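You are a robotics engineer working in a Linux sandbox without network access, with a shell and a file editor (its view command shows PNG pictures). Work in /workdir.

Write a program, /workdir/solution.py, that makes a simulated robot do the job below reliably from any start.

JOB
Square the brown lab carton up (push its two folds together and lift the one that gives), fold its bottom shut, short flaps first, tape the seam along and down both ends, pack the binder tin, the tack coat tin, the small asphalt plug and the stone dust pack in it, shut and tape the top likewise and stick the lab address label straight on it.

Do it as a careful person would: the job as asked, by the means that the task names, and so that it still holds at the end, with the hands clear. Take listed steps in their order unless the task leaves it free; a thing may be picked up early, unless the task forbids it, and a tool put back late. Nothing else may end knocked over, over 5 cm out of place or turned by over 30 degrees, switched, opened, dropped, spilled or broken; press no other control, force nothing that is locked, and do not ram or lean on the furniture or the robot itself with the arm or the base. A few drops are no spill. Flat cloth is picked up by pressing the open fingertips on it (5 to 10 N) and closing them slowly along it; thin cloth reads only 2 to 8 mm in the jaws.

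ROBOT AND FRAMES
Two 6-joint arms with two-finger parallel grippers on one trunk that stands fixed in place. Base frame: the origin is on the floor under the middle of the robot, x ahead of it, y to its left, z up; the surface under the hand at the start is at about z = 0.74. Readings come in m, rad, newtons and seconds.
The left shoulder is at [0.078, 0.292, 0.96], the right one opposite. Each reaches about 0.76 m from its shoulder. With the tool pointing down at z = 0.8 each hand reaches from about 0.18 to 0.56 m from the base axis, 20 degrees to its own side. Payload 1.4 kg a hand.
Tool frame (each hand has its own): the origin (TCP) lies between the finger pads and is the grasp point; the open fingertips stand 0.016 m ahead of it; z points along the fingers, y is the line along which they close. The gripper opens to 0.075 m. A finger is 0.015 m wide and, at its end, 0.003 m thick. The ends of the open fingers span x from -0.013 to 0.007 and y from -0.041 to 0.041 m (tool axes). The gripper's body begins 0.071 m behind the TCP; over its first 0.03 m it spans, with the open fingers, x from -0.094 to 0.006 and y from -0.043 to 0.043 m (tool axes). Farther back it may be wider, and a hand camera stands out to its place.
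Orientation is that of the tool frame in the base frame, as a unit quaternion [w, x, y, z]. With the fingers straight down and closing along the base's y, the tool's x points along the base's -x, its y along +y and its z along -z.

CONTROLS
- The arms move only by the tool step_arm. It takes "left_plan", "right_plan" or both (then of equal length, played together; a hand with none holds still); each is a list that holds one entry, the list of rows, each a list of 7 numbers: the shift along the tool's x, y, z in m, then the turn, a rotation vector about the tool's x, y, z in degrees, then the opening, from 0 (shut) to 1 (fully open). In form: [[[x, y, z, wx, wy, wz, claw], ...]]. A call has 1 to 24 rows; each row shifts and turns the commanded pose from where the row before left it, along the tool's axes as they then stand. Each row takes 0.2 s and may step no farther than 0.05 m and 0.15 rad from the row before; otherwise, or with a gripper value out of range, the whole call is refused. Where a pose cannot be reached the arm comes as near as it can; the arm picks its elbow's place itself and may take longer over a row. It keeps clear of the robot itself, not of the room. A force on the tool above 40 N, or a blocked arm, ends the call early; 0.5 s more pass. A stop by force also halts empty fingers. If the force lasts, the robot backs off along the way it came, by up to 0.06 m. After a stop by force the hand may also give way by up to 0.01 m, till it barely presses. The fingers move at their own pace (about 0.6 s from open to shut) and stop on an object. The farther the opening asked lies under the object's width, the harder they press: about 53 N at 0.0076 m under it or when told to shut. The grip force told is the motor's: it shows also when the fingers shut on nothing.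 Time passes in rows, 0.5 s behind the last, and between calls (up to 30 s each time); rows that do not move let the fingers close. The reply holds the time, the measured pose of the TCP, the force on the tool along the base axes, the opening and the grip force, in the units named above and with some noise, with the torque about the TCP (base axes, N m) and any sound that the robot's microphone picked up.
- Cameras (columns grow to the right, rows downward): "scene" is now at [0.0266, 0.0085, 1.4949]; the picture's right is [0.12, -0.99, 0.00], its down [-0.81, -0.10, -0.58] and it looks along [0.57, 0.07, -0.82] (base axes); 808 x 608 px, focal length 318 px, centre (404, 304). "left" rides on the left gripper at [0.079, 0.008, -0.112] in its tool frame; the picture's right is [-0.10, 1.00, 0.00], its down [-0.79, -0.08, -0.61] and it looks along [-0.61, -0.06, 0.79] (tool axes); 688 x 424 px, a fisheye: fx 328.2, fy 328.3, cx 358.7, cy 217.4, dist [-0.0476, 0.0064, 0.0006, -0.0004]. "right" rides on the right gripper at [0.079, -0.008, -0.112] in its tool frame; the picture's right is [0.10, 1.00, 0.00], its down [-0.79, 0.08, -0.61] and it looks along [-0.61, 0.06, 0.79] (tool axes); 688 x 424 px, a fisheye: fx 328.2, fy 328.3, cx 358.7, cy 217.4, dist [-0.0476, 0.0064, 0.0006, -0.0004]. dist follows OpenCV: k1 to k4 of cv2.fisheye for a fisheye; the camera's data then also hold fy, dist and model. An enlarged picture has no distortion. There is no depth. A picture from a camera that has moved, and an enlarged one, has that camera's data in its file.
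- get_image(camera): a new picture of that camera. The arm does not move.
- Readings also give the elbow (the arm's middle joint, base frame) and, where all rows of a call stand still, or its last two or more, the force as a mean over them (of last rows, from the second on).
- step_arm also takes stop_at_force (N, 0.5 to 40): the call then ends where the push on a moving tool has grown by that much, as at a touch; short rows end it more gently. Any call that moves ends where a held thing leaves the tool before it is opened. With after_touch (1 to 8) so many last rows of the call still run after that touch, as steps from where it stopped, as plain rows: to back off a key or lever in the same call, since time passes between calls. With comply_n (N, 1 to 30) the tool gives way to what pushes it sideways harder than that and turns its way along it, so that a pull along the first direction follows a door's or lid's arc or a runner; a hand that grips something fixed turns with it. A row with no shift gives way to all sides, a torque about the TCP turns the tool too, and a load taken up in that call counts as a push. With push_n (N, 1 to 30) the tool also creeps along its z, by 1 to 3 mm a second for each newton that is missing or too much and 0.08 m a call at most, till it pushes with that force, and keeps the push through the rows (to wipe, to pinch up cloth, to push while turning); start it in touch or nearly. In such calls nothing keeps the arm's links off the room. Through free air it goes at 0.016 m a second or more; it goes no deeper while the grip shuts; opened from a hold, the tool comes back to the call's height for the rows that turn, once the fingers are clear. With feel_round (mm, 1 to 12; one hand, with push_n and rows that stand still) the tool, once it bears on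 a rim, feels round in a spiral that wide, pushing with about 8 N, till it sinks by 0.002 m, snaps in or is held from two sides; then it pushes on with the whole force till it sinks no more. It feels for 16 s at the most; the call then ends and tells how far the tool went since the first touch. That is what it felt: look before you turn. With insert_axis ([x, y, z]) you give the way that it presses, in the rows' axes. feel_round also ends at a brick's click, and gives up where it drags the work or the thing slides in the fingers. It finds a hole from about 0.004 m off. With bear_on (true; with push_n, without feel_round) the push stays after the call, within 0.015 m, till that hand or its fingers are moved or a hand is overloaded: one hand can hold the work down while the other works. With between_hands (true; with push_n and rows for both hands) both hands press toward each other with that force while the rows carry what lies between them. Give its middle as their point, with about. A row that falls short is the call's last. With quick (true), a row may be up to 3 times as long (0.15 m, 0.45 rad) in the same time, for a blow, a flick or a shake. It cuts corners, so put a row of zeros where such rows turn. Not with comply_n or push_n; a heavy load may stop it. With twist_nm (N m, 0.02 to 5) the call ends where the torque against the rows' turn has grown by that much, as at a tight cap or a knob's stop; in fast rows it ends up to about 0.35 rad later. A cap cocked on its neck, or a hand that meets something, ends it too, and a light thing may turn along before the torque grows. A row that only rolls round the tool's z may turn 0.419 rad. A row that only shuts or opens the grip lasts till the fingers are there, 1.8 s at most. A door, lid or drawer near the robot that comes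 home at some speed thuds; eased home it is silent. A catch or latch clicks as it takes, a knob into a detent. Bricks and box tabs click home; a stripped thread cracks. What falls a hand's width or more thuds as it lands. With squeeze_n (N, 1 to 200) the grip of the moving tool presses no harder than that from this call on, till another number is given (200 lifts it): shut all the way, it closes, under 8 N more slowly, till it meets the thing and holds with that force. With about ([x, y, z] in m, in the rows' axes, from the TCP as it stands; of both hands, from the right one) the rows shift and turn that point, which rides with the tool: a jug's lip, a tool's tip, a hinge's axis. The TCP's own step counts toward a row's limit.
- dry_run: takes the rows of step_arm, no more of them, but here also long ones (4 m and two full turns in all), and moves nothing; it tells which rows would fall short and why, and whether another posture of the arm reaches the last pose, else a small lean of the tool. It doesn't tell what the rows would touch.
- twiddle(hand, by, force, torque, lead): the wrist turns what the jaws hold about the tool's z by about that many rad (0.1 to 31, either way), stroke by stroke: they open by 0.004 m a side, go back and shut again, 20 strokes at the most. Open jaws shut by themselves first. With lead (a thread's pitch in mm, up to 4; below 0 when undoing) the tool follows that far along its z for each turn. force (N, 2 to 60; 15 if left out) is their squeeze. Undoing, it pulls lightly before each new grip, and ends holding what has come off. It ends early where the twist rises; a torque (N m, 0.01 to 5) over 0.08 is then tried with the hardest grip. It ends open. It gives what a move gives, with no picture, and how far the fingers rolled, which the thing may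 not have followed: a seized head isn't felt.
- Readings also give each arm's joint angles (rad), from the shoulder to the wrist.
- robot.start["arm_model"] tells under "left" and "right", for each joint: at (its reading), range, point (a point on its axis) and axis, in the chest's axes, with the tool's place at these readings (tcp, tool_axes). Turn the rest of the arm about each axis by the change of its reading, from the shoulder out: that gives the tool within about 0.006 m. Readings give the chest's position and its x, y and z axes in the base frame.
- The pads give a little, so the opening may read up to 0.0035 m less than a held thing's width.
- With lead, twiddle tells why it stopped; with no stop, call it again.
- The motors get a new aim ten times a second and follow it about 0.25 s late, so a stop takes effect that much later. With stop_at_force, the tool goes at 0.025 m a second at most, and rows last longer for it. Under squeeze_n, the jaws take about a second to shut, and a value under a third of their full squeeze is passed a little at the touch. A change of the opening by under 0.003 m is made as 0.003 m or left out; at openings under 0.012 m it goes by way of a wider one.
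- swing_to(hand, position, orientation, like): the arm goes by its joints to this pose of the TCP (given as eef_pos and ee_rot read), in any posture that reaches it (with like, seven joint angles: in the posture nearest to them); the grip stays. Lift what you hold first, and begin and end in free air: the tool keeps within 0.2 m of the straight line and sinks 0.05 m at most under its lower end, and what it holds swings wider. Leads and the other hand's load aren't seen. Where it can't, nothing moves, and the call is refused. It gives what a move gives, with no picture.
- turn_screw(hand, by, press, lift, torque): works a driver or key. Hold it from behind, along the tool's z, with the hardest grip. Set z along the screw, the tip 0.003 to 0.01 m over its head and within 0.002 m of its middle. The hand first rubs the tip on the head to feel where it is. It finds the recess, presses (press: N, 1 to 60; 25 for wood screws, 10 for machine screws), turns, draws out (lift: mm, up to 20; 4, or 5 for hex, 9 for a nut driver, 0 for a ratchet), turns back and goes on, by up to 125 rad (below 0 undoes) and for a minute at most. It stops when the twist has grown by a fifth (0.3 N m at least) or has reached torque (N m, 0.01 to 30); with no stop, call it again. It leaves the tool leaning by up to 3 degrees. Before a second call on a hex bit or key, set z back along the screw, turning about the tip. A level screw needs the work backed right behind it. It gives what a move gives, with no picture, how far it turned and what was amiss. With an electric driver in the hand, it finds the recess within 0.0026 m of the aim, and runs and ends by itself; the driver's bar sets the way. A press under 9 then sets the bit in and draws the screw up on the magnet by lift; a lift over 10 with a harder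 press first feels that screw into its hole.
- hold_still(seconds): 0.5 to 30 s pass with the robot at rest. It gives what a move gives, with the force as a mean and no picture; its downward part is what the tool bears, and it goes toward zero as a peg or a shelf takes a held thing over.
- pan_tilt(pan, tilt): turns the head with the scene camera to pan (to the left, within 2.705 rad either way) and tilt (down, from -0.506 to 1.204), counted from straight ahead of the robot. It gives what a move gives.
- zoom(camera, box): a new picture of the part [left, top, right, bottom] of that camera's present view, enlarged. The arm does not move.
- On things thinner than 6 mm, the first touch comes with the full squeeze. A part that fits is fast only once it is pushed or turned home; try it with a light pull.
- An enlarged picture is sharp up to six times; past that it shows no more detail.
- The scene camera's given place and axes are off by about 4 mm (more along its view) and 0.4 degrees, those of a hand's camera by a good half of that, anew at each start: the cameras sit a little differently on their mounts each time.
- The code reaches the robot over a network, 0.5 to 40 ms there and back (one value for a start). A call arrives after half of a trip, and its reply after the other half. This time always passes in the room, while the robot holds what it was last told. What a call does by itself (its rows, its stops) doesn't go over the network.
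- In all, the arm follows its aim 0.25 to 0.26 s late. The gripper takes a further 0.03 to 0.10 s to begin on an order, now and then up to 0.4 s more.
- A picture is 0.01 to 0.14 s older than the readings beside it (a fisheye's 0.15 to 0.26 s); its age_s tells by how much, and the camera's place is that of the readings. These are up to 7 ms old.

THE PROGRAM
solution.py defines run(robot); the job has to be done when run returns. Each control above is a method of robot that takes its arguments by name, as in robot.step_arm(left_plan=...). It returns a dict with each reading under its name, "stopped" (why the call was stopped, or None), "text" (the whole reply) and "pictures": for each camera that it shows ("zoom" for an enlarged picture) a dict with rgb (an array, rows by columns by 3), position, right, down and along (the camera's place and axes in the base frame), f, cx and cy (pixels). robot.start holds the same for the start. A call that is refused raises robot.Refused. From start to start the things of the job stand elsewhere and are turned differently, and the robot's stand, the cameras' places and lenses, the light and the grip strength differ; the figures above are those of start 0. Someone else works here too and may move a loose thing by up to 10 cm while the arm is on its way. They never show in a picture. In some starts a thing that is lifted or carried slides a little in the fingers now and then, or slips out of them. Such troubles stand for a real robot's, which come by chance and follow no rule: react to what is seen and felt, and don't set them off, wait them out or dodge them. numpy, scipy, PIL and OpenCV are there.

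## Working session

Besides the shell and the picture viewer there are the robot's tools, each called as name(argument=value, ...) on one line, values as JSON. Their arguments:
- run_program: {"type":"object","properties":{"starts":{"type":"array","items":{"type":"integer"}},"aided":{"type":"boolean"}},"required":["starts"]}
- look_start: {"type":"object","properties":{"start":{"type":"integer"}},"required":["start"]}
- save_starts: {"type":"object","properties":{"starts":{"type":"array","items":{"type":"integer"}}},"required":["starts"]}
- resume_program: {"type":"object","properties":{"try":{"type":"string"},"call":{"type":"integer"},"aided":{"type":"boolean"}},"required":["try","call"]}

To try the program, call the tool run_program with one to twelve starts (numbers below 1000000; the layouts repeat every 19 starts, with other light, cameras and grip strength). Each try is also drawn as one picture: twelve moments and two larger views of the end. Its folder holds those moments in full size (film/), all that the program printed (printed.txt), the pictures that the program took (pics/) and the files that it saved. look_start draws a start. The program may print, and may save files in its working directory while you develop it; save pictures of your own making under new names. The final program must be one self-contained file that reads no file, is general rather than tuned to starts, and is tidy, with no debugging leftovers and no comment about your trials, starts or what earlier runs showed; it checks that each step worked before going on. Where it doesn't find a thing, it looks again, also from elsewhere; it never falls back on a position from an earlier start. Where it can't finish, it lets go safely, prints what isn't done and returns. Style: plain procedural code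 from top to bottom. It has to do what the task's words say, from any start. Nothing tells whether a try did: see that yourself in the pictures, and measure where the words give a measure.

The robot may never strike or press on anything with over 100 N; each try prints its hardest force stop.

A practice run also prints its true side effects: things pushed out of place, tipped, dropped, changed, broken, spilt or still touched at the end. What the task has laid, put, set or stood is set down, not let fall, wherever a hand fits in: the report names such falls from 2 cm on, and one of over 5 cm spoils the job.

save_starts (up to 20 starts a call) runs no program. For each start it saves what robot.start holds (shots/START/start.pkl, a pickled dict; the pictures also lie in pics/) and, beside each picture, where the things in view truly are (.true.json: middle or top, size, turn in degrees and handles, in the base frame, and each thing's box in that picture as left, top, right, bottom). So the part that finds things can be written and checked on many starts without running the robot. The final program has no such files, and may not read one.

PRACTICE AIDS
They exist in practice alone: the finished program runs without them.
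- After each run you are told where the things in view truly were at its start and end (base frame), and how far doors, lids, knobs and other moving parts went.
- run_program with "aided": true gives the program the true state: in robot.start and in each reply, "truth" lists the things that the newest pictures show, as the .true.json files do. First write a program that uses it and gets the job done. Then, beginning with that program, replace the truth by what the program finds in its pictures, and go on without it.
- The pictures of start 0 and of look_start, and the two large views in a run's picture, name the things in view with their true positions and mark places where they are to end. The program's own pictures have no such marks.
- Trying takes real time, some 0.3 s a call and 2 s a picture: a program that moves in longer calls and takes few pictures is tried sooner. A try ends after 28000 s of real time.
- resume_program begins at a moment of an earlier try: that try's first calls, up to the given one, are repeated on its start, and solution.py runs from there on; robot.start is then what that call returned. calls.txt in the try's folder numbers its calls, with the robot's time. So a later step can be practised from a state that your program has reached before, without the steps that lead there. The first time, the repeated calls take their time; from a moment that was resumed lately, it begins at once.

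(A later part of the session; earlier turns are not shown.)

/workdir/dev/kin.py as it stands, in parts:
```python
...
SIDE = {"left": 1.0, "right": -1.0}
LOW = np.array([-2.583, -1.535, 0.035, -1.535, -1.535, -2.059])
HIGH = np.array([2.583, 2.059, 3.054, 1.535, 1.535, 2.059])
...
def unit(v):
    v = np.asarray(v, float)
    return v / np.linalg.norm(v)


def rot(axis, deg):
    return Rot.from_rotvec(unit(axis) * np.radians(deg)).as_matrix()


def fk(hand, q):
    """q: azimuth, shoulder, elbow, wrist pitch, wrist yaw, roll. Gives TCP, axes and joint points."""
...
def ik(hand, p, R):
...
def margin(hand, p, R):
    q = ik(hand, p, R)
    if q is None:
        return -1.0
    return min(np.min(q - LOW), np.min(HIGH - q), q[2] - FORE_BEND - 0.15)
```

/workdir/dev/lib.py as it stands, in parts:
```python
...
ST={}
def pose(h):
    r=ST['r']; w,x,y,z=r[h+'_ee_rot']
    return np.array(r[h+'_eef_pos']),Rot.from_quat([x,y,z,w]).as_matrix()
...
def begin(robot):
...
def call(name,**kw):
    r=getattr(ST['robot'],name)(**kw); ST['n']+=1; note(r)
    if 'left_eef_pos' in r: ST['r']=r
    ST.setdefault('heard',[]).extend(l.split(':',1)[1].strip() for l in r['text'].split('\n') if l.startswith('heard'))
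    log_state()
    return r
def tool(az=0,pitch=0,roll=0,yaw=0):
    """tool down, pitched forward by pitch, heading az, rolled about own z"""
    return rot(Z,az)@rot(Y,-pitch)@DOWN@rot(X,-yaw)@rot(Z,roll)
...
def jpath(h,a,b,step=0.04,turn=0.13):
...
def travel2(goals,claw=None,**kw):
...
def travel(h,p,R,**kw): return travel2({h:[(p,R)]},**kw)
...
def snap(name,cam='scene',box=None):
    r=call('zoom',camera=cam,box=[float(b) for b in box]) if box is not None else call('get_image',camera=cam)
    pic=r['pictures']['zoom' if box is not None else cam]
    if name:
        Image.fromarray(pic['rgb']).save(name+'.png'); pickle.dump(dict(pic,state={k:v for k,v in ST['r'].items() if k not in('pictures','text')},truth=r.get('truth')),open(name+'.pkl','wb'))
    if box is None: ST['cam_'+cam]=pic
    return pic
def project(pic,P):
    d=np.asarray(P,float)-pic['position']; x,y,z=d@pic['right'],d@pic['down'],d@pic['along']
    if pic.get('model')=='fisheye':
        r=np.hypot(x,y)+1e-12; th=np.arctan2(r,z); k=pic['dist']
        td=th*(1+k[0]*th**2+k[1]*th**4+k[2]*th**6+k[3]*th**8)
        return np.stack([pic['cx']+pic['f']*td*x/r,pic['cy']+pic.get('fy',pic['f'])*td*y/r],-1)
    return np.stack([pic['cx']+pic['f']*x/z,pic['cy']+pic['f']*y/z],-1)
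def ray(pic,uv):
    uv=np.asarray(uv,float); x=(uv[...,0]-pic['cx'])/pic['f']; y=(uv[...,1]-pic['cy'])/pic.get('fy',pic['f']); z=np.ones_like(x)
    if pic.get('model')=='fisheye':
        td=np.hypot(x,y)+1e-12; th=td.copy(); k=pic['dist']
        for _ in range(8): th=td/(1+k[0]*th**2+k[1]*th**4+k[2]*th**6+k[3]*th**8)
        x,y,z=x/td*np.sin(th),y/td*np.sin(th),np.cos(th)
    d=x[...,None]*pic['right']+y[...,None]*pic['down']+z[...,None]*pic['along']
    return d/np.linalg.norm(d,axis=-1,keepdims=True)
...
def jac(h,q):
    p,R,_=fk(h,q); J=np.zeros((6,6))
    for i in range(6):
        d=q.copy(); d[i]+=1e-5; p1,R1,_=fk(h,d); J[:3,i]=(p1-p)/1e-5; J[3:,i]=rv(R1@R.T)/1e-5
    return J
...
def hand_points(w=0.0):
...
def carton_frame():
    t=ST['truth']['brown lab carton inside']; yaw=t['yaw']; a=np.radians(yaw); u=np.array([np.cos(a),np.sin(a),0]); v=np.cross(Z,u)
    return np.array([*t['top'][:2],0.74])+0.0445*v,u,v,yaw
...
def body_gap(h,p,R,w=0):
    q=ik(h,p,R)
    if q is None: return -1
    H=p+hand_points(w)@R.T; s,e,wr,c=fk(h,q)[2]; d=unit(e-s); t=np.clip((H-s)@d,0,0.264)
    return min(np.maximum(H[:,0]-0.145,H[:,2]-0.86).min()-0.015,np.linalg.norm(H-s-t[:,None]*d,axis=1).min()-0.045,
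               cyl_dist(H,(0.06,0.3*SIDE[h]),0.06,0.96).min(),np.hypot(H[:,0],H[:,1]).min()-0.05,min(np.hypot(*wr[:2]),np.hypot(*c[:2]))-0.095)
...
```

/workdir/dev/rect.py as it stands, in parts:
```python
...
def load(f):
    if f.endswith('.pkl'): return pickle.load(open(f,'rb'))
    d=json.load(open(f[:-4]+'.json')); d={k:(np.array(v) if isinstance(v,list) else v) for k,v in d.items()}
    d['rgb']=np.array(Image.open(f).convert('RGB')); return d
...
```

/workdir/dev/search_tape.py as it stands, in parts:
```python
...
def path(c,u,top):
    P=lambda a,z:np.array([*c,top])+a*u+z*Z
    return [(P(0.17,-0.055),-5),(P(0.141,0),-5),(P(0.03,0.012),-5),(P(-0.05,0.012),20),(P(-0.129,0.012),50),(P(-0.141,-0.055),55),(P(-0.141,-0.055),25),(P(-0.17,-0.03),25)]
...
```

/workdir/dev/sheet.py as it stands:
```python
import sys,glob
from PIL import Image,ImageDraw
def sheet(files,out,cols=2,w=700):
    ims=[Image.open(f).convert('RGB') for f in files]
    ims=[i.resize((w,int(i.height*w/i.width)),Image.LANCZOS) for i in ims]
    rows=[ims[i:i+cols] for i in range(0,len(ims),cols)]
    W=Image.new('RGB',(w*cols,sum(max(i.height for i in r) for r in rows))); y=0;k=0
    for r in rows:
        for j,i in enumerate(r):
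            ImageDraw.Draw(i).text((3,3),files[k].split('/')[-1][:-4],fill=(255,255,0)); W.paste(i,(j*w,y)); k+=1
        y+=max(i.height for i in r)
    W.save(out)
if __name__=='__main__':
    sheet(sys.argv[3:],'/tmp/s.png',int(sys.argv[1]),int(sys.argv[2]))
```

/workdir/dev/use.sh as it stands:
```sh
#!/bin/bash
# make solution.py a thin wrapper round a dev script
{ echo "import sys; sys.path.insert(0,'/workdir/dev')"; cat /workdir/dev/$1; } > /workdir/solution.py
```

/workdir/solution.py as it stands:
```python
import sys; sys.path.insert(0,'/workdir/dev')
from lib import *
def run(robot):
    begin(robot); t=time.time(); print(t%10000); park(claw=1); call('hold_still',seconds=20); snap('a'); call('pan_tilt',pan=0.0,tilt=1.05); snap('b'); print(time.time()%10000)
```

View /tmp/lay.png

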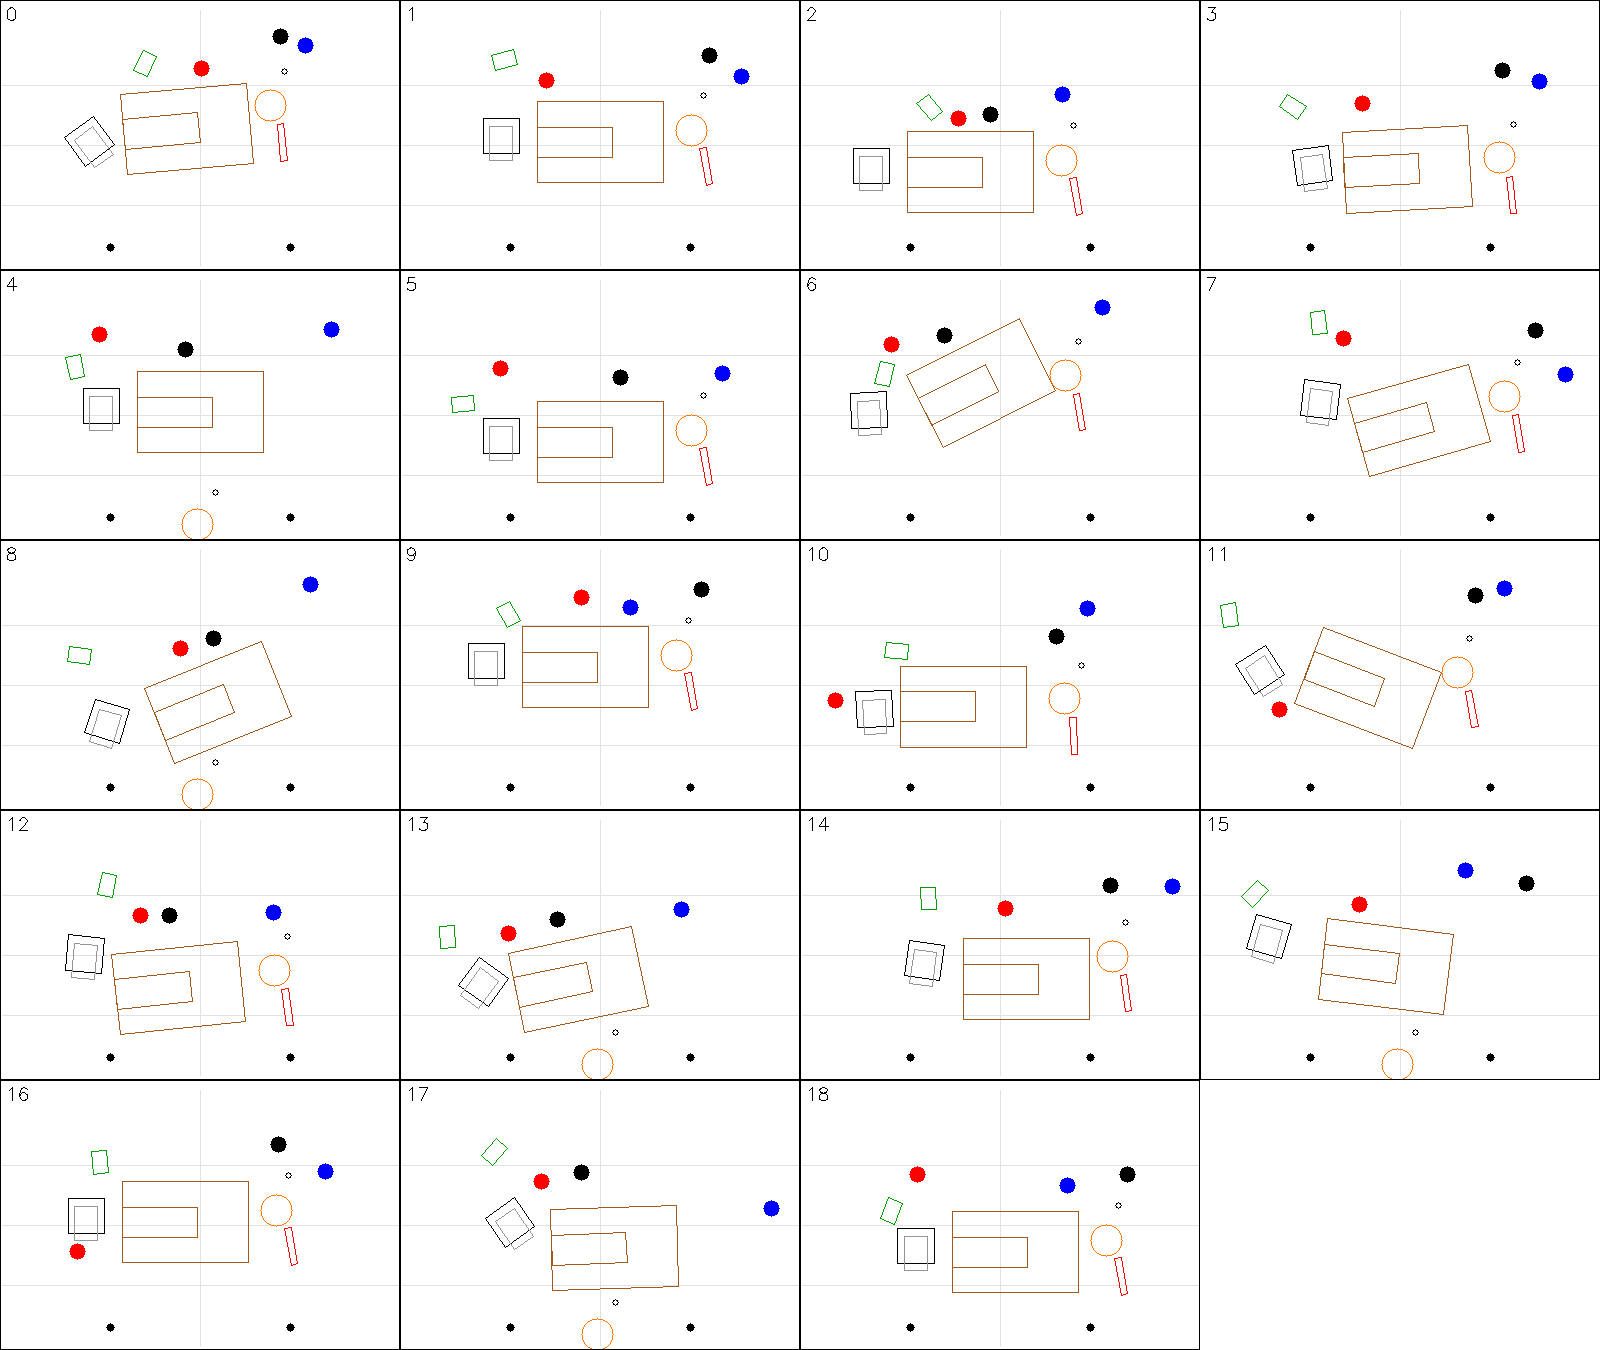

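View /tmp/s.png

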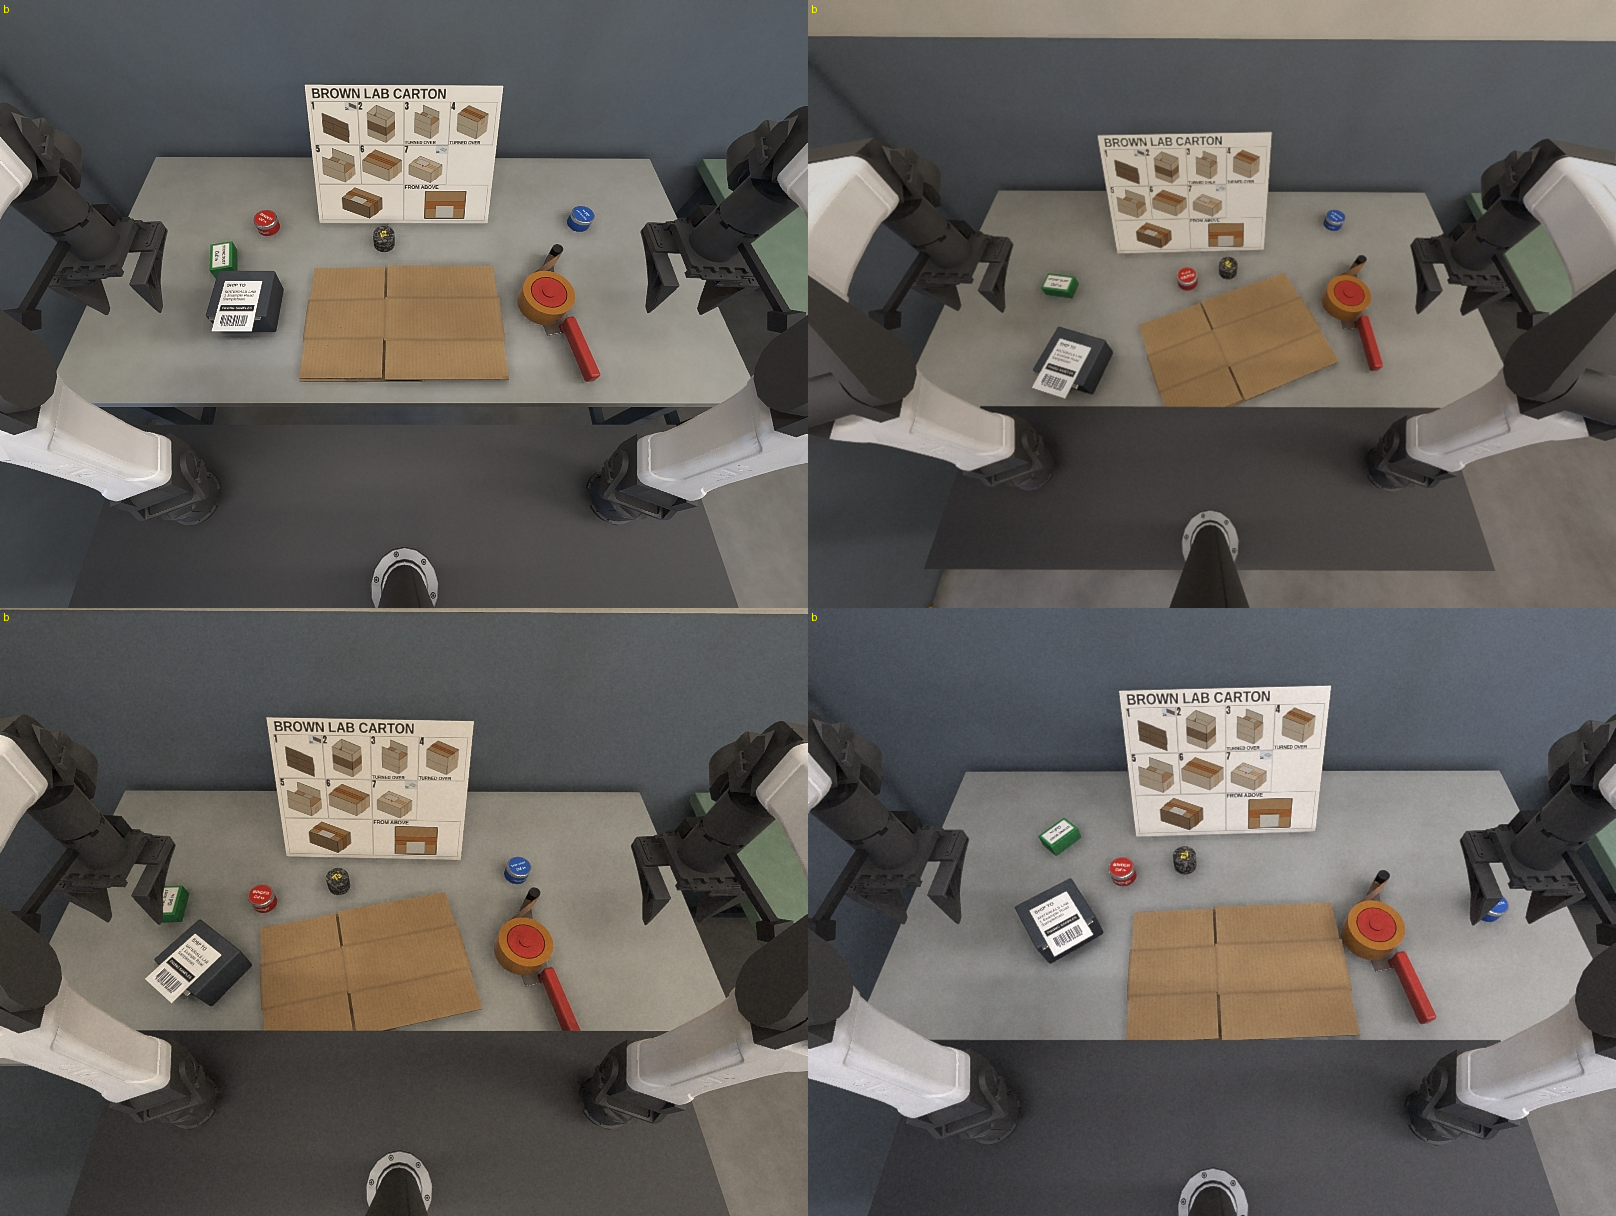

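```bash
cd /workdir; cat > dev/e38.py <<'EOF'
from lib import *
def run(robot):
    begin(robot); PARK={h:(np.array([0.2,0.52*SIDE[h],1.05]),tool(55*SIDE[h],10)) for h in SIDE}
    travel2({h:[PARK[h]] for h in SIDE},claw=1); call('pan_tilt',pan=0.0,tilt=1.05); snap('s0')
    for k,b in enumerate(([100,120,420,430],[390,120,710,430],[250,200,560,430])): snap('z%d'%k,'scene',b)
    c,u,v,yaw=carton_frame(); C=c+0.085*u; rng=np.random.default_rng(1); HP=hand_points(0.075)
    def ok(h,p,R):
        P=p+HP@R.T
        return P[:,2].min()>0.85 and (P[:,0].max()<c[0]+0.2 or P[:,2].min()>1.03) and body_gap(h,p,R,0.075)>0.01 and margin(h,p,R)>0.08
    for h in SIDE:
        n=0; along=np.array([-0.61,-0.06*SIDE[h],0.79]); cam=np.array([0.079,0.008*SIDE[h],-0.112])
        while n<26:
            q=rng.uniform(LOW,HIGH); q[0]=rng.uniform(-1.3,0.5)*SIDE[h]; p,R,_=fk(h,q)
            if q[2]<0.4 or p[2]>1.15 or p[2]<0.85: continue
            d=C-(p+R@cam)
            if not(0.22<np.linalg.norm(d)<0.5) or unit(d)@(R@unit(along+[0.1,0,-0.1]))<0.9 or unit(d)[2]>-0.5 or not ok(h,p,R): continue
            if np.abs(ik(h,p,R)-q).max()>0.01 or not all(ok(h,*w) for w in jpath(h,ST['cmd'][h],(p,R))): continue
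            travel(h,p,R); call('hold_still',seconds=0.5); snap('%s%02d'%(h,n),h); n+=1
        travel(h,*PARK[h])
EOF
time python3 dev/mock.py dev/e38.py 9 | head; dev/use.sh e38.py
```

```text
real	0m22.539s
user	0m20.614s
sys	0m1.961s
```

run_program(starts=[9,2,15], aided=true)

```text
start 9: the program ran to its end; ended at 283 s after 173 calls; force stops 0; side effects: none; picture: runs/071_start9/film.png
truly, at the start (base frame, m): binder tin middle [0.692, 0.063, 0.758], turned -178.0 degrees; brown lab carton inside top [0.415, 0.135, 0.828], turned -90.0 degrees; tack coat tin middle [0.658, -0.103, 0.758], turned 163.0 degrees; small asphalt plug middle [0.718, -0.337, 0.759], turned -10.0 degrees; stone dust pack middle [0.635, 0.306, 0.757], turned -151.0 degrees; lab address label middle [0.455, 0.38, 0.815], turned -90.0 degrees; brown lab carton back bottom flap middle [0.366, -0.035, 0.752], turned to 0.0 degrees (shut 90.0, open 0.0); brown lab carton back wall middle [0.46, -0.035, 0.752], turned to 178.0 degrees (shut 90.0, open 0.0); brown lab carton left bottom flap middle [0.37, 0.175, 0.749], turned to 0.0 degrees (shut 90.0, open 0.0); brown lab carton front bottom flap middle [0.366, 0.135, 0.742], turned to 0.0 degrees (shut 90.0, open 0.0); brown lab carton left wall middle [0.46, 0.175, 0.749], turned to 2.0 degrees (shut 90.0, open 0.0); label feeder middle [0.481, 0.38, 0.777], turned -90.0 degrees; brown lab carton back top flap middle [0.554, -0.035, 0.752], turned to 0.0 degrees (shut 90.0, open 0.0); red tape gun middle [0.466, -0.271, 0.769], turned 10.0 degrees; brown lab carton left top flap middle [0.55, 0.175, 0.749], turned to 0.0 degrees (shut 90.0, open 0.0); brown lab carton front top flap middle [0.554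, 0.135, 0.742], turned to 0.0 degrees (shut 90.0, open 0.0)
truly, at the end (base frame, m): brown lab carton middle [0.46, 0.135, 0.742], turned -90.0 degrees; binder tin middle [0.692, 0.063, 0.758], turned -178.0 degrees; brown lab carton inside top [0.415, 0.135, 0.828], turned -90.0 degrees; tack coat tin middle [0.658, -0.103, 0.758], turned 163.0 degrees; small asphalt plug middle [0.718, -0.337, 0.759], turned -10.0 degrees; stone dust pack middle [0.635, 0.306, 0.757], turned -151.0 degrees; lab address label middle [0.455, 0.38, 0.815], turned -90.0 degrees; label feeder middle [0.481, 0.38, 0.777], turned -90.0 degrees
truly, parts that move: brown lab carton back bottom flap turns from 90 (shut) to 0 (open) degrees: 0 at the start, 0 to 0 on the way, 0 at the end; brown lab carton back wall turns from 90 (shut) to 0 (open) degrees: 178 at the start, 178 to 178 on the way, 178 at the end; brown lab carton left bottom flap turns from 90 (shut) to 0 (open) degrees: 0 at the start, 0 to 0 on the way, 0 at the end; brown lab carton front bottom flap turns from 90 (shut) to 0 (open) degrees: 0 at the start, 0 to 0 on the way, 0 at the end; brown lab carton left wall turns from 90 (shut) to 0 (open) degrees: 2 at the start, 2 to 2 on the way, 2 at the end; brown lab carton back top flap turns from 90 (shut) to 0 (open) degrees: 0 at the start, 0 to 0 on the way, 0 at the end; brown lab carton left top flap turns from 90 (shut) to 0 (open) degrees: 0 at the start, 0 to 0 on the way, 0 at the end; brown lab carton front top flap turns from 90 (shut) to 0 (open) degrees: 0 at the start, 0 to 0 on the way, 0 at the end

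start 2: the program ran to its end; ended at 263 s after 169 calls; force stops 0; side effects: none; picture: runs/071_start2/film.png
truly, at the start (base frame, m): binder tin middle [0.487, 0.138, 0.758], turned 17.0 degrees; brown lab carton inside top [0.265, 0.185, 0.828], turned -90.0 degrees; tack coat tin middle [0.569, -0.209, 0.758], turned -170.0 degrees; small asphalt plug middle [0.502, 0.033, 0.759], turned -97.0 degrees; stone dust pack middle [0.525, 0.234, 0.757], turned -141.0 degrees; lab address label middle [0.305, 0.43, 0.815], turned -90.0 degrees; red tape gun middle [0.316, -0.221, 0.769], turned 10.0 degrees; brown lab carton left wall middle [0.31, 0.225, 0.749], turned to 2.0 degrees (shut 90.0, open 0.0); brown lab carton left bottom flap middle [0.22, 0.225, 0.749], turned to 0.0 degrees (shut 90.0, open 0.0); label feeder middle [0.331, 0.43, 0.777], turned -90.0 degrees; brown lab carton front bottom flap middle [0.216, 0.185, 0.742], turned to 0.0 degrees (shut 90.0, open 0.0); brown lab carton left top flap middle [0.4, 0.225, 0.749], turned to 0.0 degrees (shut 90.0, open 0.0); brown lab carton front top flap middle [0.404, 0.185, 0.742], turned to 0.0 degrees (shut 90.0, open 0.0); brown lab carton back wall middle [0.31, 0.015, 0.752], turned to 178.0 degrees (shut 90.0, open 0.0); brown lab carton back bottom flap middle [0.216, 0.015, 0.752], turned to 0.0 degrees (shut 90.0, open 0.0); brown lab carton back top flap middle [0.404, 0.015, 0.752], turned to 0.0 degrees (shut 90.0, open 0.0)
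truly, at the end (base frame, m): brown lab carton middle [0.31, 0.185, 0.742], turned -90.0 degrees; binder tin middle [0.487, 0.138, 0.758], turned 17.0 degrees; brown lab carton inside top [0.265, 0.185, 0.828], turned -90.0 degrees; tack coat tin middle [0.569, -0.209, 0.758], turned -170.0 degrees; small asphalt plug middle [0.502, 0.033, 0.759], turned -97.0 degrees; stone dust pack middle [0.525, 0.234, 0.757], turned -141.0 degrees; lab address label middle [0.305, 0.43, 0.815], turned -90.0 degrees; label feeder middle [0.331, 0.43, 0.777], turned -90.0 degrees; brown lab carton left bottom flap middle [0.22, 0.225, 0.749], turned to 0.0 degrees (shut 90.0, open 0.0); red tape gun middle [0.316, -0.221, 0.769], turned 10.0 degrees; brown lab carton left wall middle [0.31, 0.225, 0.749], turned to 2.0 degrees (shut 90.0, open 0.0); brown lab carton front bottom flap middle [0.216, 0.185, 0.742], turned to 0.0 degrees (shut 90.0, open 0.0)
truly, parts that move: brown lab carton left wall turns from 90 (shut) to 0 (open) degrees: 2 at the start, 2 to 2 on the way, 2 at the end; brown lab carton left bottom flap turns from 90 (shut) to 0 (open) degrees: 0 at the start, 0 to 0 on the way, 0 at the end; brown lab carton front bottom flap turns from 90 (shut) to 0 (open) degrees: 0 at the start, 0 to 0 on the way, 0 at the end; brown lab carton left top flap turns from 90 (shut) to 0 (open) degrees: 0 at the start, 0 to 0 on the way, 0 at the end; brown lab carton front top flap turns from 90 (shut) to 0 (open) degrees: 0 at the start, 0 to 0 on the way, 0 at the end; brown lab carton back wall turns from 90 (shut) to 0 (open) degrees: 178 at the start, 178 to 178 on the way, 178 at the end; brown lab carton back bottom flap turns from 90 (shut) to 0 (open) degrees: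 0 at the start, 0 to 0 on the way, 0 at the end; brown lab carton back top flap turns from 90 (shut) to 0 (open) degrees: 0 at the start, 0 to 0 on the way, 0 at the end

start 15: the program ran to its end; ended at 269 s after 174 calls; force stops 0; side effects: none; picture: runs/071_start15/film.png
truly, at the start (base frame, m): brown lab carton middle [0.371, 0.133, 0.742], turned -97.0 degrees; binder tin middle [0.568, 0.136, 0.758], turned -117.0 degrees; brown lab carton inside top [0.327, 0.138, 0.828], turned -97.0 degrees; tack coat tin middle [0.683, -0.219, 0.758], turned -133.0 degrees; small asphalt plug middle [0.639, -0.422, 0.759], turned 140.0 degrees; stone dust pack middle [0.604, 0.483, 0.757], turned 136.0 degrees; lab address label middle [0.438, 0.444, 0.815], turned -106.0 degrees; brown lab carton back bottom flap middle [0.258, -0.025, 0.752], turned to 0.0 degrees (shut 90.0, open 0.0); brown lab carton back wall middle [0.351, -0.036, 0.752], turned to 178.0 degrees (shut 90.0, open 0.0); label feeder middle [0.463, 0.437, 0.777], turned -106.0 degrees; brown lab carton left wall middle [0.376, 0.173, 0.749], turned to 2.0 degrees (shut 90.0, open 0.0); brown lab carton left bottom flap middle [0.286, 0.183, 0.749], turned to 0.0 degrees (shut 90.0, open 0.0); brown lab carton back top flap middle [0.444, -0.047, 0.752], turned to 0.0 degrees (shut 90.0, open 0.0); brown lab carton left top flap middle [0.465, 0.162, 0.749], turned to 0.0 degrees (shut 90.0, open 0.0); brown lab carton front bottom flap middle [0.278, 0.144, 0.742], turned to 0.0 degrees (shut 90.0, open 0.0); brown lab carton front top flap middle [0.464, 0.122, 0.742], turned to 0.0 degrees (shut 90.0, open 0.0)
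truly, at the end (base frame, m): brown lab carton middle [0.371, 0.133, 0.742], turned -97.0 degrees; binder tin middle [0.568, 0.136, 0.758], turned -117.0 degrees; brown lab carton inside top [0.327, 0.138, 0.828], turned -97.0 degrees; tack coat tin middle [0.683, -0.219, 0.758], turned -133.0 degrees; small asphalt plug middle [0.639, -0.422, 0.759], turned 140.0 degrees; stone dust pack middle [0.604, 0.483, 0.757], turned 136.0 degrees; lab address label middle [0.438, 0.444, 0.815], turned -106.0 degrees; label feeder middle [0.463, 0.437, 0.777], turned -106.0 degrees; red tape gun middle [0.37, -0.275, 0.769], turned 10.0 degrees
truly, parts that move: brown lab carton back bottom flap turns from 90 (shut) to 0 (open) degrees: 0 at the start, 0 to 0 on the way, 0 at the end; brown lab carton back wall turns from 90 (shut) to 0 (open) degrees: 178 at the start, 178 to 178 on the way, 178 at the end; brown lab carton left wall turns from 90 (shut) to 0 (open) degrees: 2 at the start, 2 to 2 on the way, 2 at the end; brown lab carton left bottom flap turns from 90 (shut) to 0 (open) degrees: 0 at the start, 0 to 0 on the way, 0 at the end; brown lab carton back top flap turns from 90 (shut) to 0 (open) degrees: 0 at the start, 0 to 0 on the way, 0 at the end; brown lab carton left top flap turns from 90 (shut) to 0 (open) degrees: 0 at the start, 0 to 0 on the way, 0 at the end; brown lab carton front bottom flap turns from 90 (shut) to 0 (open) degrees: 0 at the start, 0 to 0 on the way, 0 at the end; brown lab carton front top flap turns from 90 (shut) to 0 (open) degrees: 0 at the start, 0 to 0 on the way, 0 at the end
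```

```bash
cd /workdir; r=runs/071_start9; python3 dev/sheet.py 3 600 $r/s0.png $r/z0.png $r/z1.png $r/left00.png $r/left03.png $r/left07.png $r/right01.png $r/right05.png $r/right09.png; python3 -c "
import pickle
for n in ('z0','left00'):
    p=pickle.load(open('$r/%s.pkl'%n,'rb')); print({k:(v.shape if k=='rgb' else v) for k,v in p.items() if k not in ('truth','state')})
print([(t['name'],t.get('box')) for t in p['truth']]); print(p['state'].keys())"
```

```text
{'position': array([2.1200e-02, 1.0000e-04, 1.4883e+00]), 'right': array([ 5.e-04, -1.e+00,  0.e+00]), 'down': array([-8.669e-01, -4.000e-04, -4.985e-01]), 'along': array([ 4.985e-01,  2.000e-04, -8.669e-01]), 'f': 612.0, 'cx': 686.4, 'cy': 360.9, 'age_s': 0.021, 'rgb': (608, 808, 3)}
{'position': array([0.2835, 0.1558, 1.1107]), 'right': array([0.4098, 0.9065, 0.1018]), 'down': array([ 0.506 , -0.3186,  0.8015]), 'along': array([ 0.759 , -0.2769, -0.5893]), 'f': 328.2, 'cx': 358.7, 'cy': 217.4, 'fy': 328.3, 'dist': array([-0.0476,  0.0064,  0.0006, -0.0004]), 'model': 'fisheye', 'age_s': 0.241, 'rgb': (424, 688, 3)}
[('brown lab carton', None), ('binder tin', None), ('brown lab carton inside', None), ('tack coat tin', None), ('small asphalt plug', None), ('stone dust pack', None), ('lab address label', None), ('brown lab carton left bottom flap', None), ('brown lab carton front bottom flap', None), ('brown lab carton left wall', None), ('brown lab carton back bottom flap', None), ('brown lab carton back wall', None), ('brown lab carton left top flap', None), ('brown lab carton front top flap', None), ('brown lab carton back top flap', None), ('label feeder', None)]
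dict_keys(['stopped', 'time', 'left_eef_pos', 'left_ee_rot', 'left_force', 'left_mean force', 'left_wrist_torque', 'left_grip_width', 'left_grasp_force', 'left_joint angles', 'left_elbow', 'right_eef_pos', 'right_ee_rot', 'right_force', 'right_mean force', 'right_wrist_torque', 'right_grip_width', 'right_grasp_force', 'right_joint angles', 'right_elbow', 'chest position', 'chest axes', 'head pan, tilt', 'truth'])
```

View /tmp/s.png

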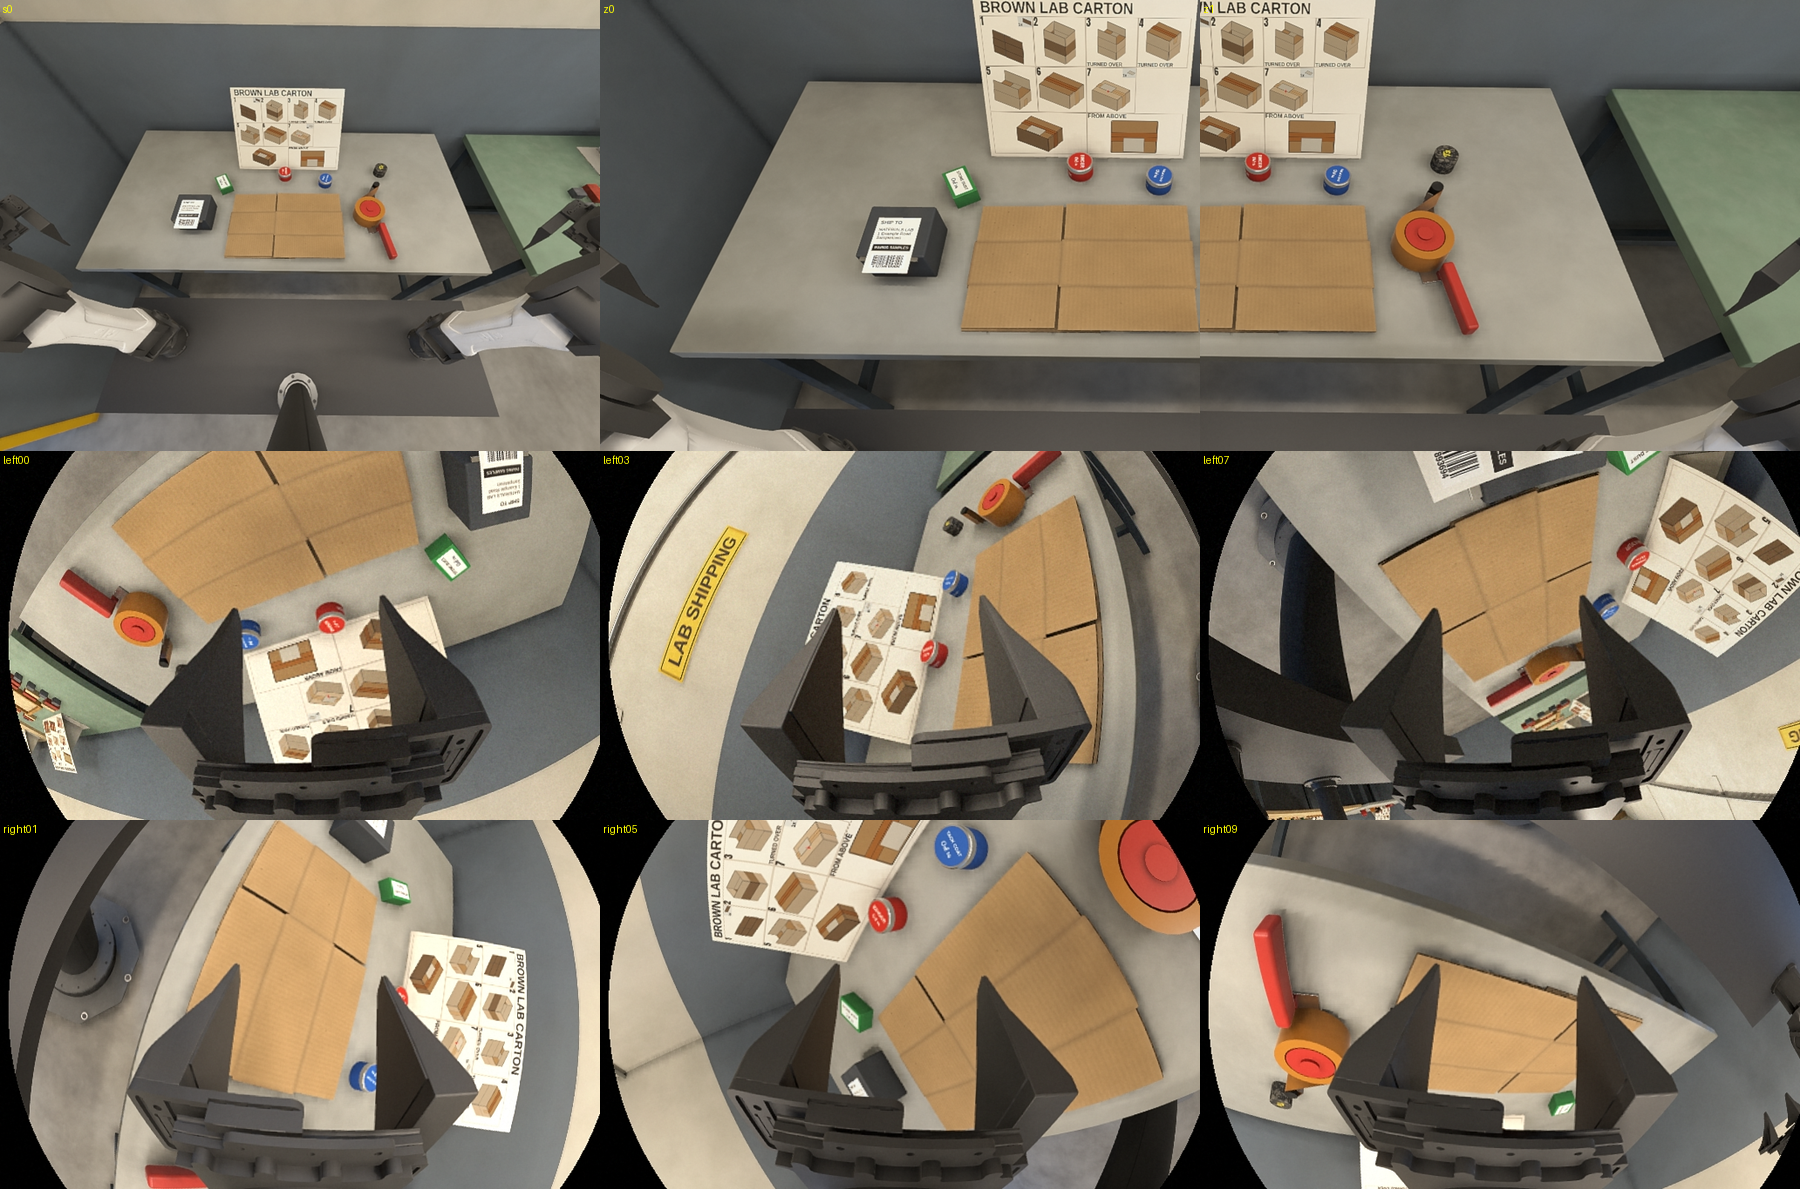

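```bash
cd /workdir; cat > dev/t4.py <<'EOF'
import sys; sys.path.insert(0,'/workdir/dev')
from lib import *; import cv2
def load(f): return pickle.load(open(f,'rb'))
def ortho(pic,c,u,v,hu,hv,res):
    a,b=np.meshgrid(np.arange(-hu,hu,res),-np.arange(-hv,hv,res)); P=c+a[...,None]*u+b[...,None]*v
    uv=project(pic,P).astype(np.float32); return cv2.remap(pic['rgb'],uv[...,0],uv[...,1],cv2.INTER_CUBIC)
if __name__=='__main__':
    ims=[]
    for s in(9,15):
        pic=load(f'runs/071_start{s}/z2.pkl'); T={t['name']:t for t in load(f'runs/071_start{s}/s0.pkl')['truth']}; ST['truth']=T
        c,u,v,yaw=carton_frame(); c=c+0.085*u; c[2]=0.754; im=ortho(pic,c,u,v,0.24,0.16,0.0005).copy()
        for a in(-0.21,0.21,-0.04):
            for b in(-0.135,-0.0505,0.0505,0.135): cv2.drawMarker(im,(int((a+0.24)/0.0005),int((0.16-b)/0.0005)),(0,0,255),cv2.MARKER_CROSS,16,1)
        ims.append(im)
        print(pic['rgb'].shape,pic['f'],load(f'runs/071_start{s}/s0.pkl')['f'])
    Image.fromarray(np.hstack(ims)).save('/tmp/s.png')
EOF
python3 dev/t4.py
```

```text
(608, 808, 3) 813.3 312.0
(608, 808, 3) 986.7 378.5
```

View /tmp/s.png

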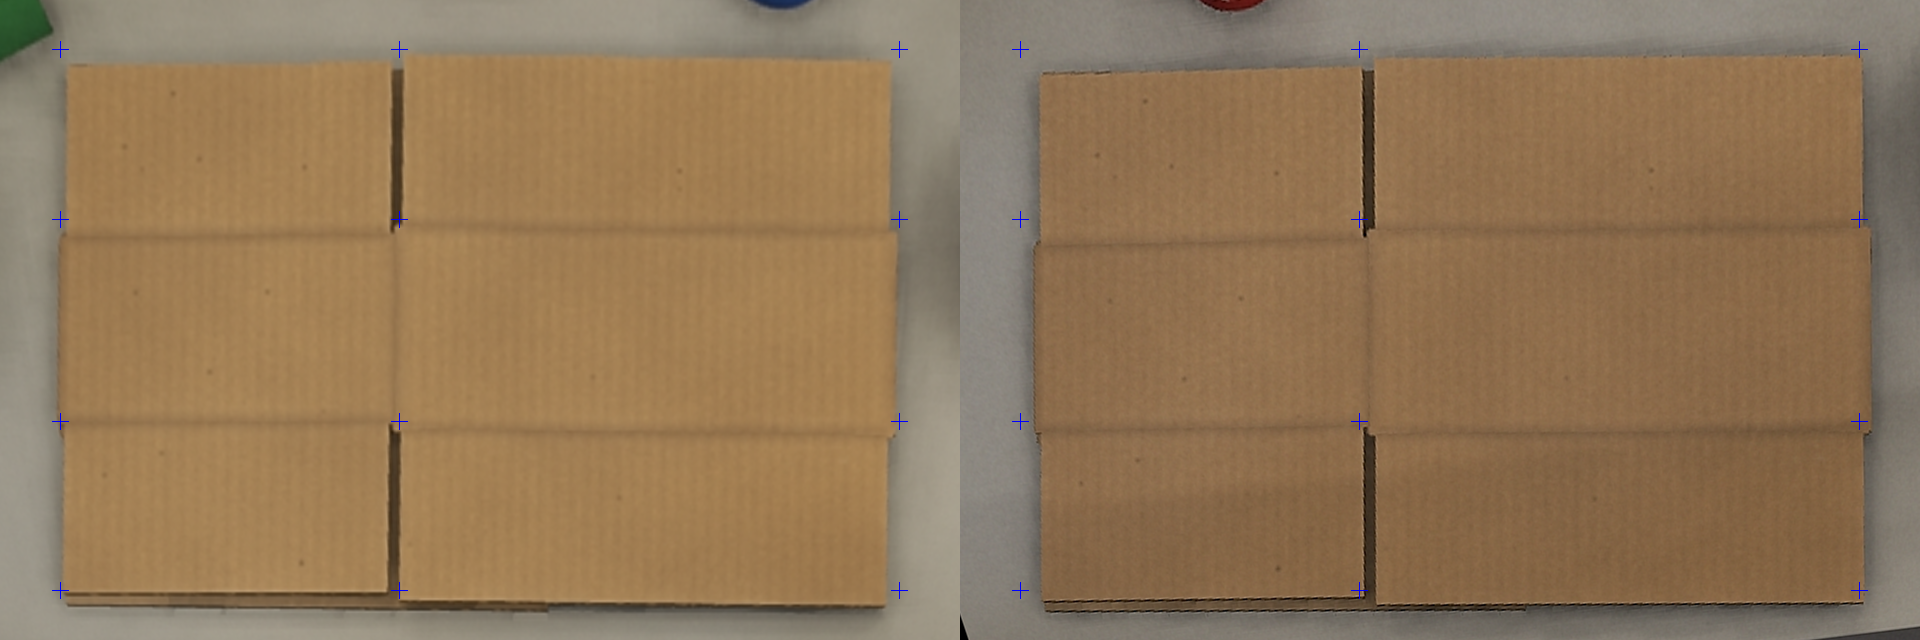

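```bash
cd /workdir; cat > dev/vis.py <<'EOF'
import sys; sys.path.insert(0,'/workdir/dev')
from lib import *; import cv2
from scipy.optimize import least_squares
from scipy.ndimage import map_coordinates
def load(f): return pickle.load(open(f,'rb'))
def hues(rgb,grey):
    L=np.log(cv2.GaussianBlur(rgb.astype(np.float32),(0,0),0.7)+4)-np.log(np.float32(grey)+4)
    return L[...,0]-L[...,1],L[...,1]-L[...,2],L.mean(-1)
def ramp(x,a,b): return np.clip((x-a)/(b-a),0,1)
def slab(o,a,b,n):
    return np.array([o+i*a+j*b+k*n for i in(0,1) for j in(0,1) for k in(0,1)])
def flat_model():
    S=[]; t=0.004
    for u0,u1,z0,z1,e in((-0.21,0.04,0.74,0.74,0.136),(0.04,0.21,0.74,0.746,0.132),(-0.21,-0.04,0.744,0.75,0.132),(-0.04,0.21,0.75,0.75,0.136)):
        a=np.array([u1-u0,0,z1-z0]); o=np.array([u0,0,z0]); d=unit(a)*0.003
        S+=[slab(o-0.0505*Y,a,0.101*Y,t*Z),slab(o+d-e*Y,a-2*d,2*e*Y,t*Z)]
    return np.array(S)
EDGES=[(i,i|b) for i in range(8) for b in(1,2,4) if not i&b]
def edge_points(S,step=0.008):
    P,D=[],[]
    for s in S:
        for i,j in EDGES:
            n=int(np.linalg.norm(s[j]-s[i])/step)
            if n>1: P.append(s[i]+(s[j]-s[i])*((np.arange(n)+0.5)/n)[:,None]); D.append(np.tile(unit(s[j]-s[i]),(n,1)))
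    return np.vstack(P),np.vstack(D)
def inside(S,eye,d):
    """rays from eye along d that meet any slab"""
    hit=np.zeros(len(d),bool)
    for s in S:
        A=np.linalg.inv(np.column_stack([s[4]-s[0],s[2]-s[0],s[1]-s[0]])); o=A@(eye-s[0]); r=d@A.T+1e-12
        t0,t1=-o/r,(1-o)/r; hit|=np.minimum(t0,t1).max(1)<np.maximum(t0,t1).min(1)
    return hit
def outline(pic,S,P,D):
    uv=project(pic,P); t=project(pic,P+1e-3*D)-uv; n=t[:,::-1]*[1,-1]/np.linalg.norm(t,axis=1,keepdims=True)
    a,b=inside(S,pic['position'],ray(pic,uv+0.4*n)),inside(S,pic['position'],ray(pic,uv-0.4*n))
    n[a]*=-1; H,W=pic['rgb'].shape[:2]
    keep=(a!=b)&(uv[:,0]>3)&(uv[:,0]<W-4)&(uv[:,1]>3)&(uv[:,1]<H-4)&((P-pic['position'])@pic['along']>0.02)
    return keep,uv[keep],n[keep]
def search(fg,bg,uv,n,reach,w=4):
    s=np.arange(-reach-w,reach+w+1.0); q=uv[:,None]+s[:,None]*n[:,None]
    f,b=(map_coordinates(m,[q[...,1],q[...,0]],order=1) for m in(fg,bg))
    cf,cb=np.cumsum(f,1),np.cumsum(b,1); k=np.arange(w,len(s)-w)
    score=(cf[:,k]-cf[:,k-w])*(cb[:,k+w-1]-cb[:,k-1])/w**2
    i=(score*(1-0.3*np.abs(s[k])/reach)).argmax(1); r=np.arange(len(uv))
    j=k[i]; fine=s[j]-2.5+sum(f[r,j+d] for d in range(-2,3))/np.maximum(f[r,j-3],0.3).clip(0,1)
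    return uv+np.clip(fine,s[j]-2,s[j]+2)[:,None]*n,score[r,i]>0.35
def moved(pic,x):
    R=Rot.from_rotvec(x[3:6]).as_matrix()
    return dict(pic,position=pic['position']+x[:3],right=R@pic['right'],down=R@pic['down'],along=R@pic['along'])
def masks(rgb,grey):
    a,b,l=hues(rgb,grey)
    fg=ramp(a+b,0.1,0.5)*ramp(l,-1.6,-1.2)*(1-ramp(a+b,1.0,1.2))*(b>0.03)
    bg=(1-ramp(np.abs(a+b),0.1,0.5))*ramp(l,-0.9,-0.6)
    return fg,bg
def table_grey(pic,c):
    P=np.array([[c[0]+i,c[1]+j,0.74] for i in np.arange(-0.2,0.2,0.01) for j in np.arange(-0.35,0.35,0.01)])
    uv=project(pic,P).round().astype(int); H,W=pic['rgb'].shape[:2]; k=(uv[:,0]>=0)&(uv[:,0]<W)&(uv[:,1]>=0)&(uv[:,1]<H)
    px=pic['rgb'][uv[k,1],uv[k,0]].astype(float); px=px[(px.min(1)>0.72*px.max(1))&(px.mean(1)>90)]
    return np.median(px,0)
def fit_camera(pic,S,draw=None):
    fg,bg=masks(pic['rgb'],table_grey(pic,S.reshape(-1,3).mean(0))); P,D=edge_points(S); x=np.zeros(6)
    for reach in(40,30,20,10,5,4):
        keep,uv,n=outline(moved(pic,x),S,P,D); q,ok=search(fg,bg,uv,n,reach); Q,q,n=P[keep][ok],q[ok],n[ok]
        res=lambda x: np.r_[((project(moved(pic,x),Q)-q)*n).sum(1),x[:3]/0.02*reach/10,x[3:]/0.1*reach/10]
        o=least_squares(res,x,loss='cauchy',f_scale=max(0.7,reach/8),x_scale=[.01]*3+[.03]*3); x=o.x
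    C=np.linalg.inv(o.jac.T@o.jac); e=o.fun[:-6]
    if draw is not None:
        im=pic['rgb'].copy()
        for a in uv: cv2.circle(im,tuple(int(round(v)) for v in a),1,(0,255,255),-1)
        for a in q: im[int(round(a[1]))%im.shape[0],int(round(a[0]))%im.shape[1]]=(255,0,0)
        draw.append(im)
    return x,np.sqrt(np.diag(C)),int((np.abs(e)<1).sum()),np.median(np.abs(e))
EOF
cat > dev/t5.py <<'EOF'
from vis import *
out={}
for s in(9,2,15):
    ST['truth']={t['name']:t for t in load(f'runs/071_start{s}/s0.pkl')['truth']}
    c,u,v,yaw=carton_frame(); c=c+0.085*u; c[2]=0; S=c+flat_model()@rot(Z,yaw).T; ims=[]
    for h in SIDE:
        for k in range(26):
            pic=load(f'runs/071_start{s}/{h}{k:02d}.pkl'); x,sd,n,e=fit_camera(pic,S,ims); st=pic['state']; ST['r']=st; p,R=pose(h)
            dR=Rot.from_rotvec(x[3:]).as_matrix(); dp=pic['position']+x[:3]+dR@(p-pic['position'])-p
            out[s,h,k]=dict(q=ik(h,p,R),p=p,R=R,dp=dp,dr=x[3:],sd=sd,n=n,e=e,j=st[h+'_joint angles'],cam=pic['position'],dc=x[:3])
            if s==9: print(h[0],k,out[s,h,k]['q'].round(2),(dp*1000).round(1),np.degrees(x[3:]).round(1),(R.T@np.degrees(x[3:])).round(1),round(sd[:3].max()*1000,1),n,round(e,2))
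    if s==9: Image.fromarray(np.vstack([np.hstack(ims[i:i+3]) for i in(0,3)])).save('/tmp/s.png')
pickle.dump(out,open('/tmp/he.pkl','wb'))
EOF
time PYTHONPATH=dev python3 dev/t5.py
```

```text
Traceback (most recent call last):
  File "/workdir/dev/t5.py", line 1, in <module>
    from vis import *
  File "/workdir/dev/vis.py", line 2, in <module>
    from lib import *; import cv2
                       ^^^^^^^^^^
ModuleNotFoundError: No module named 'cv2'

real	0m0.488s
user	0m0.562s
sys	0m0.068s
```

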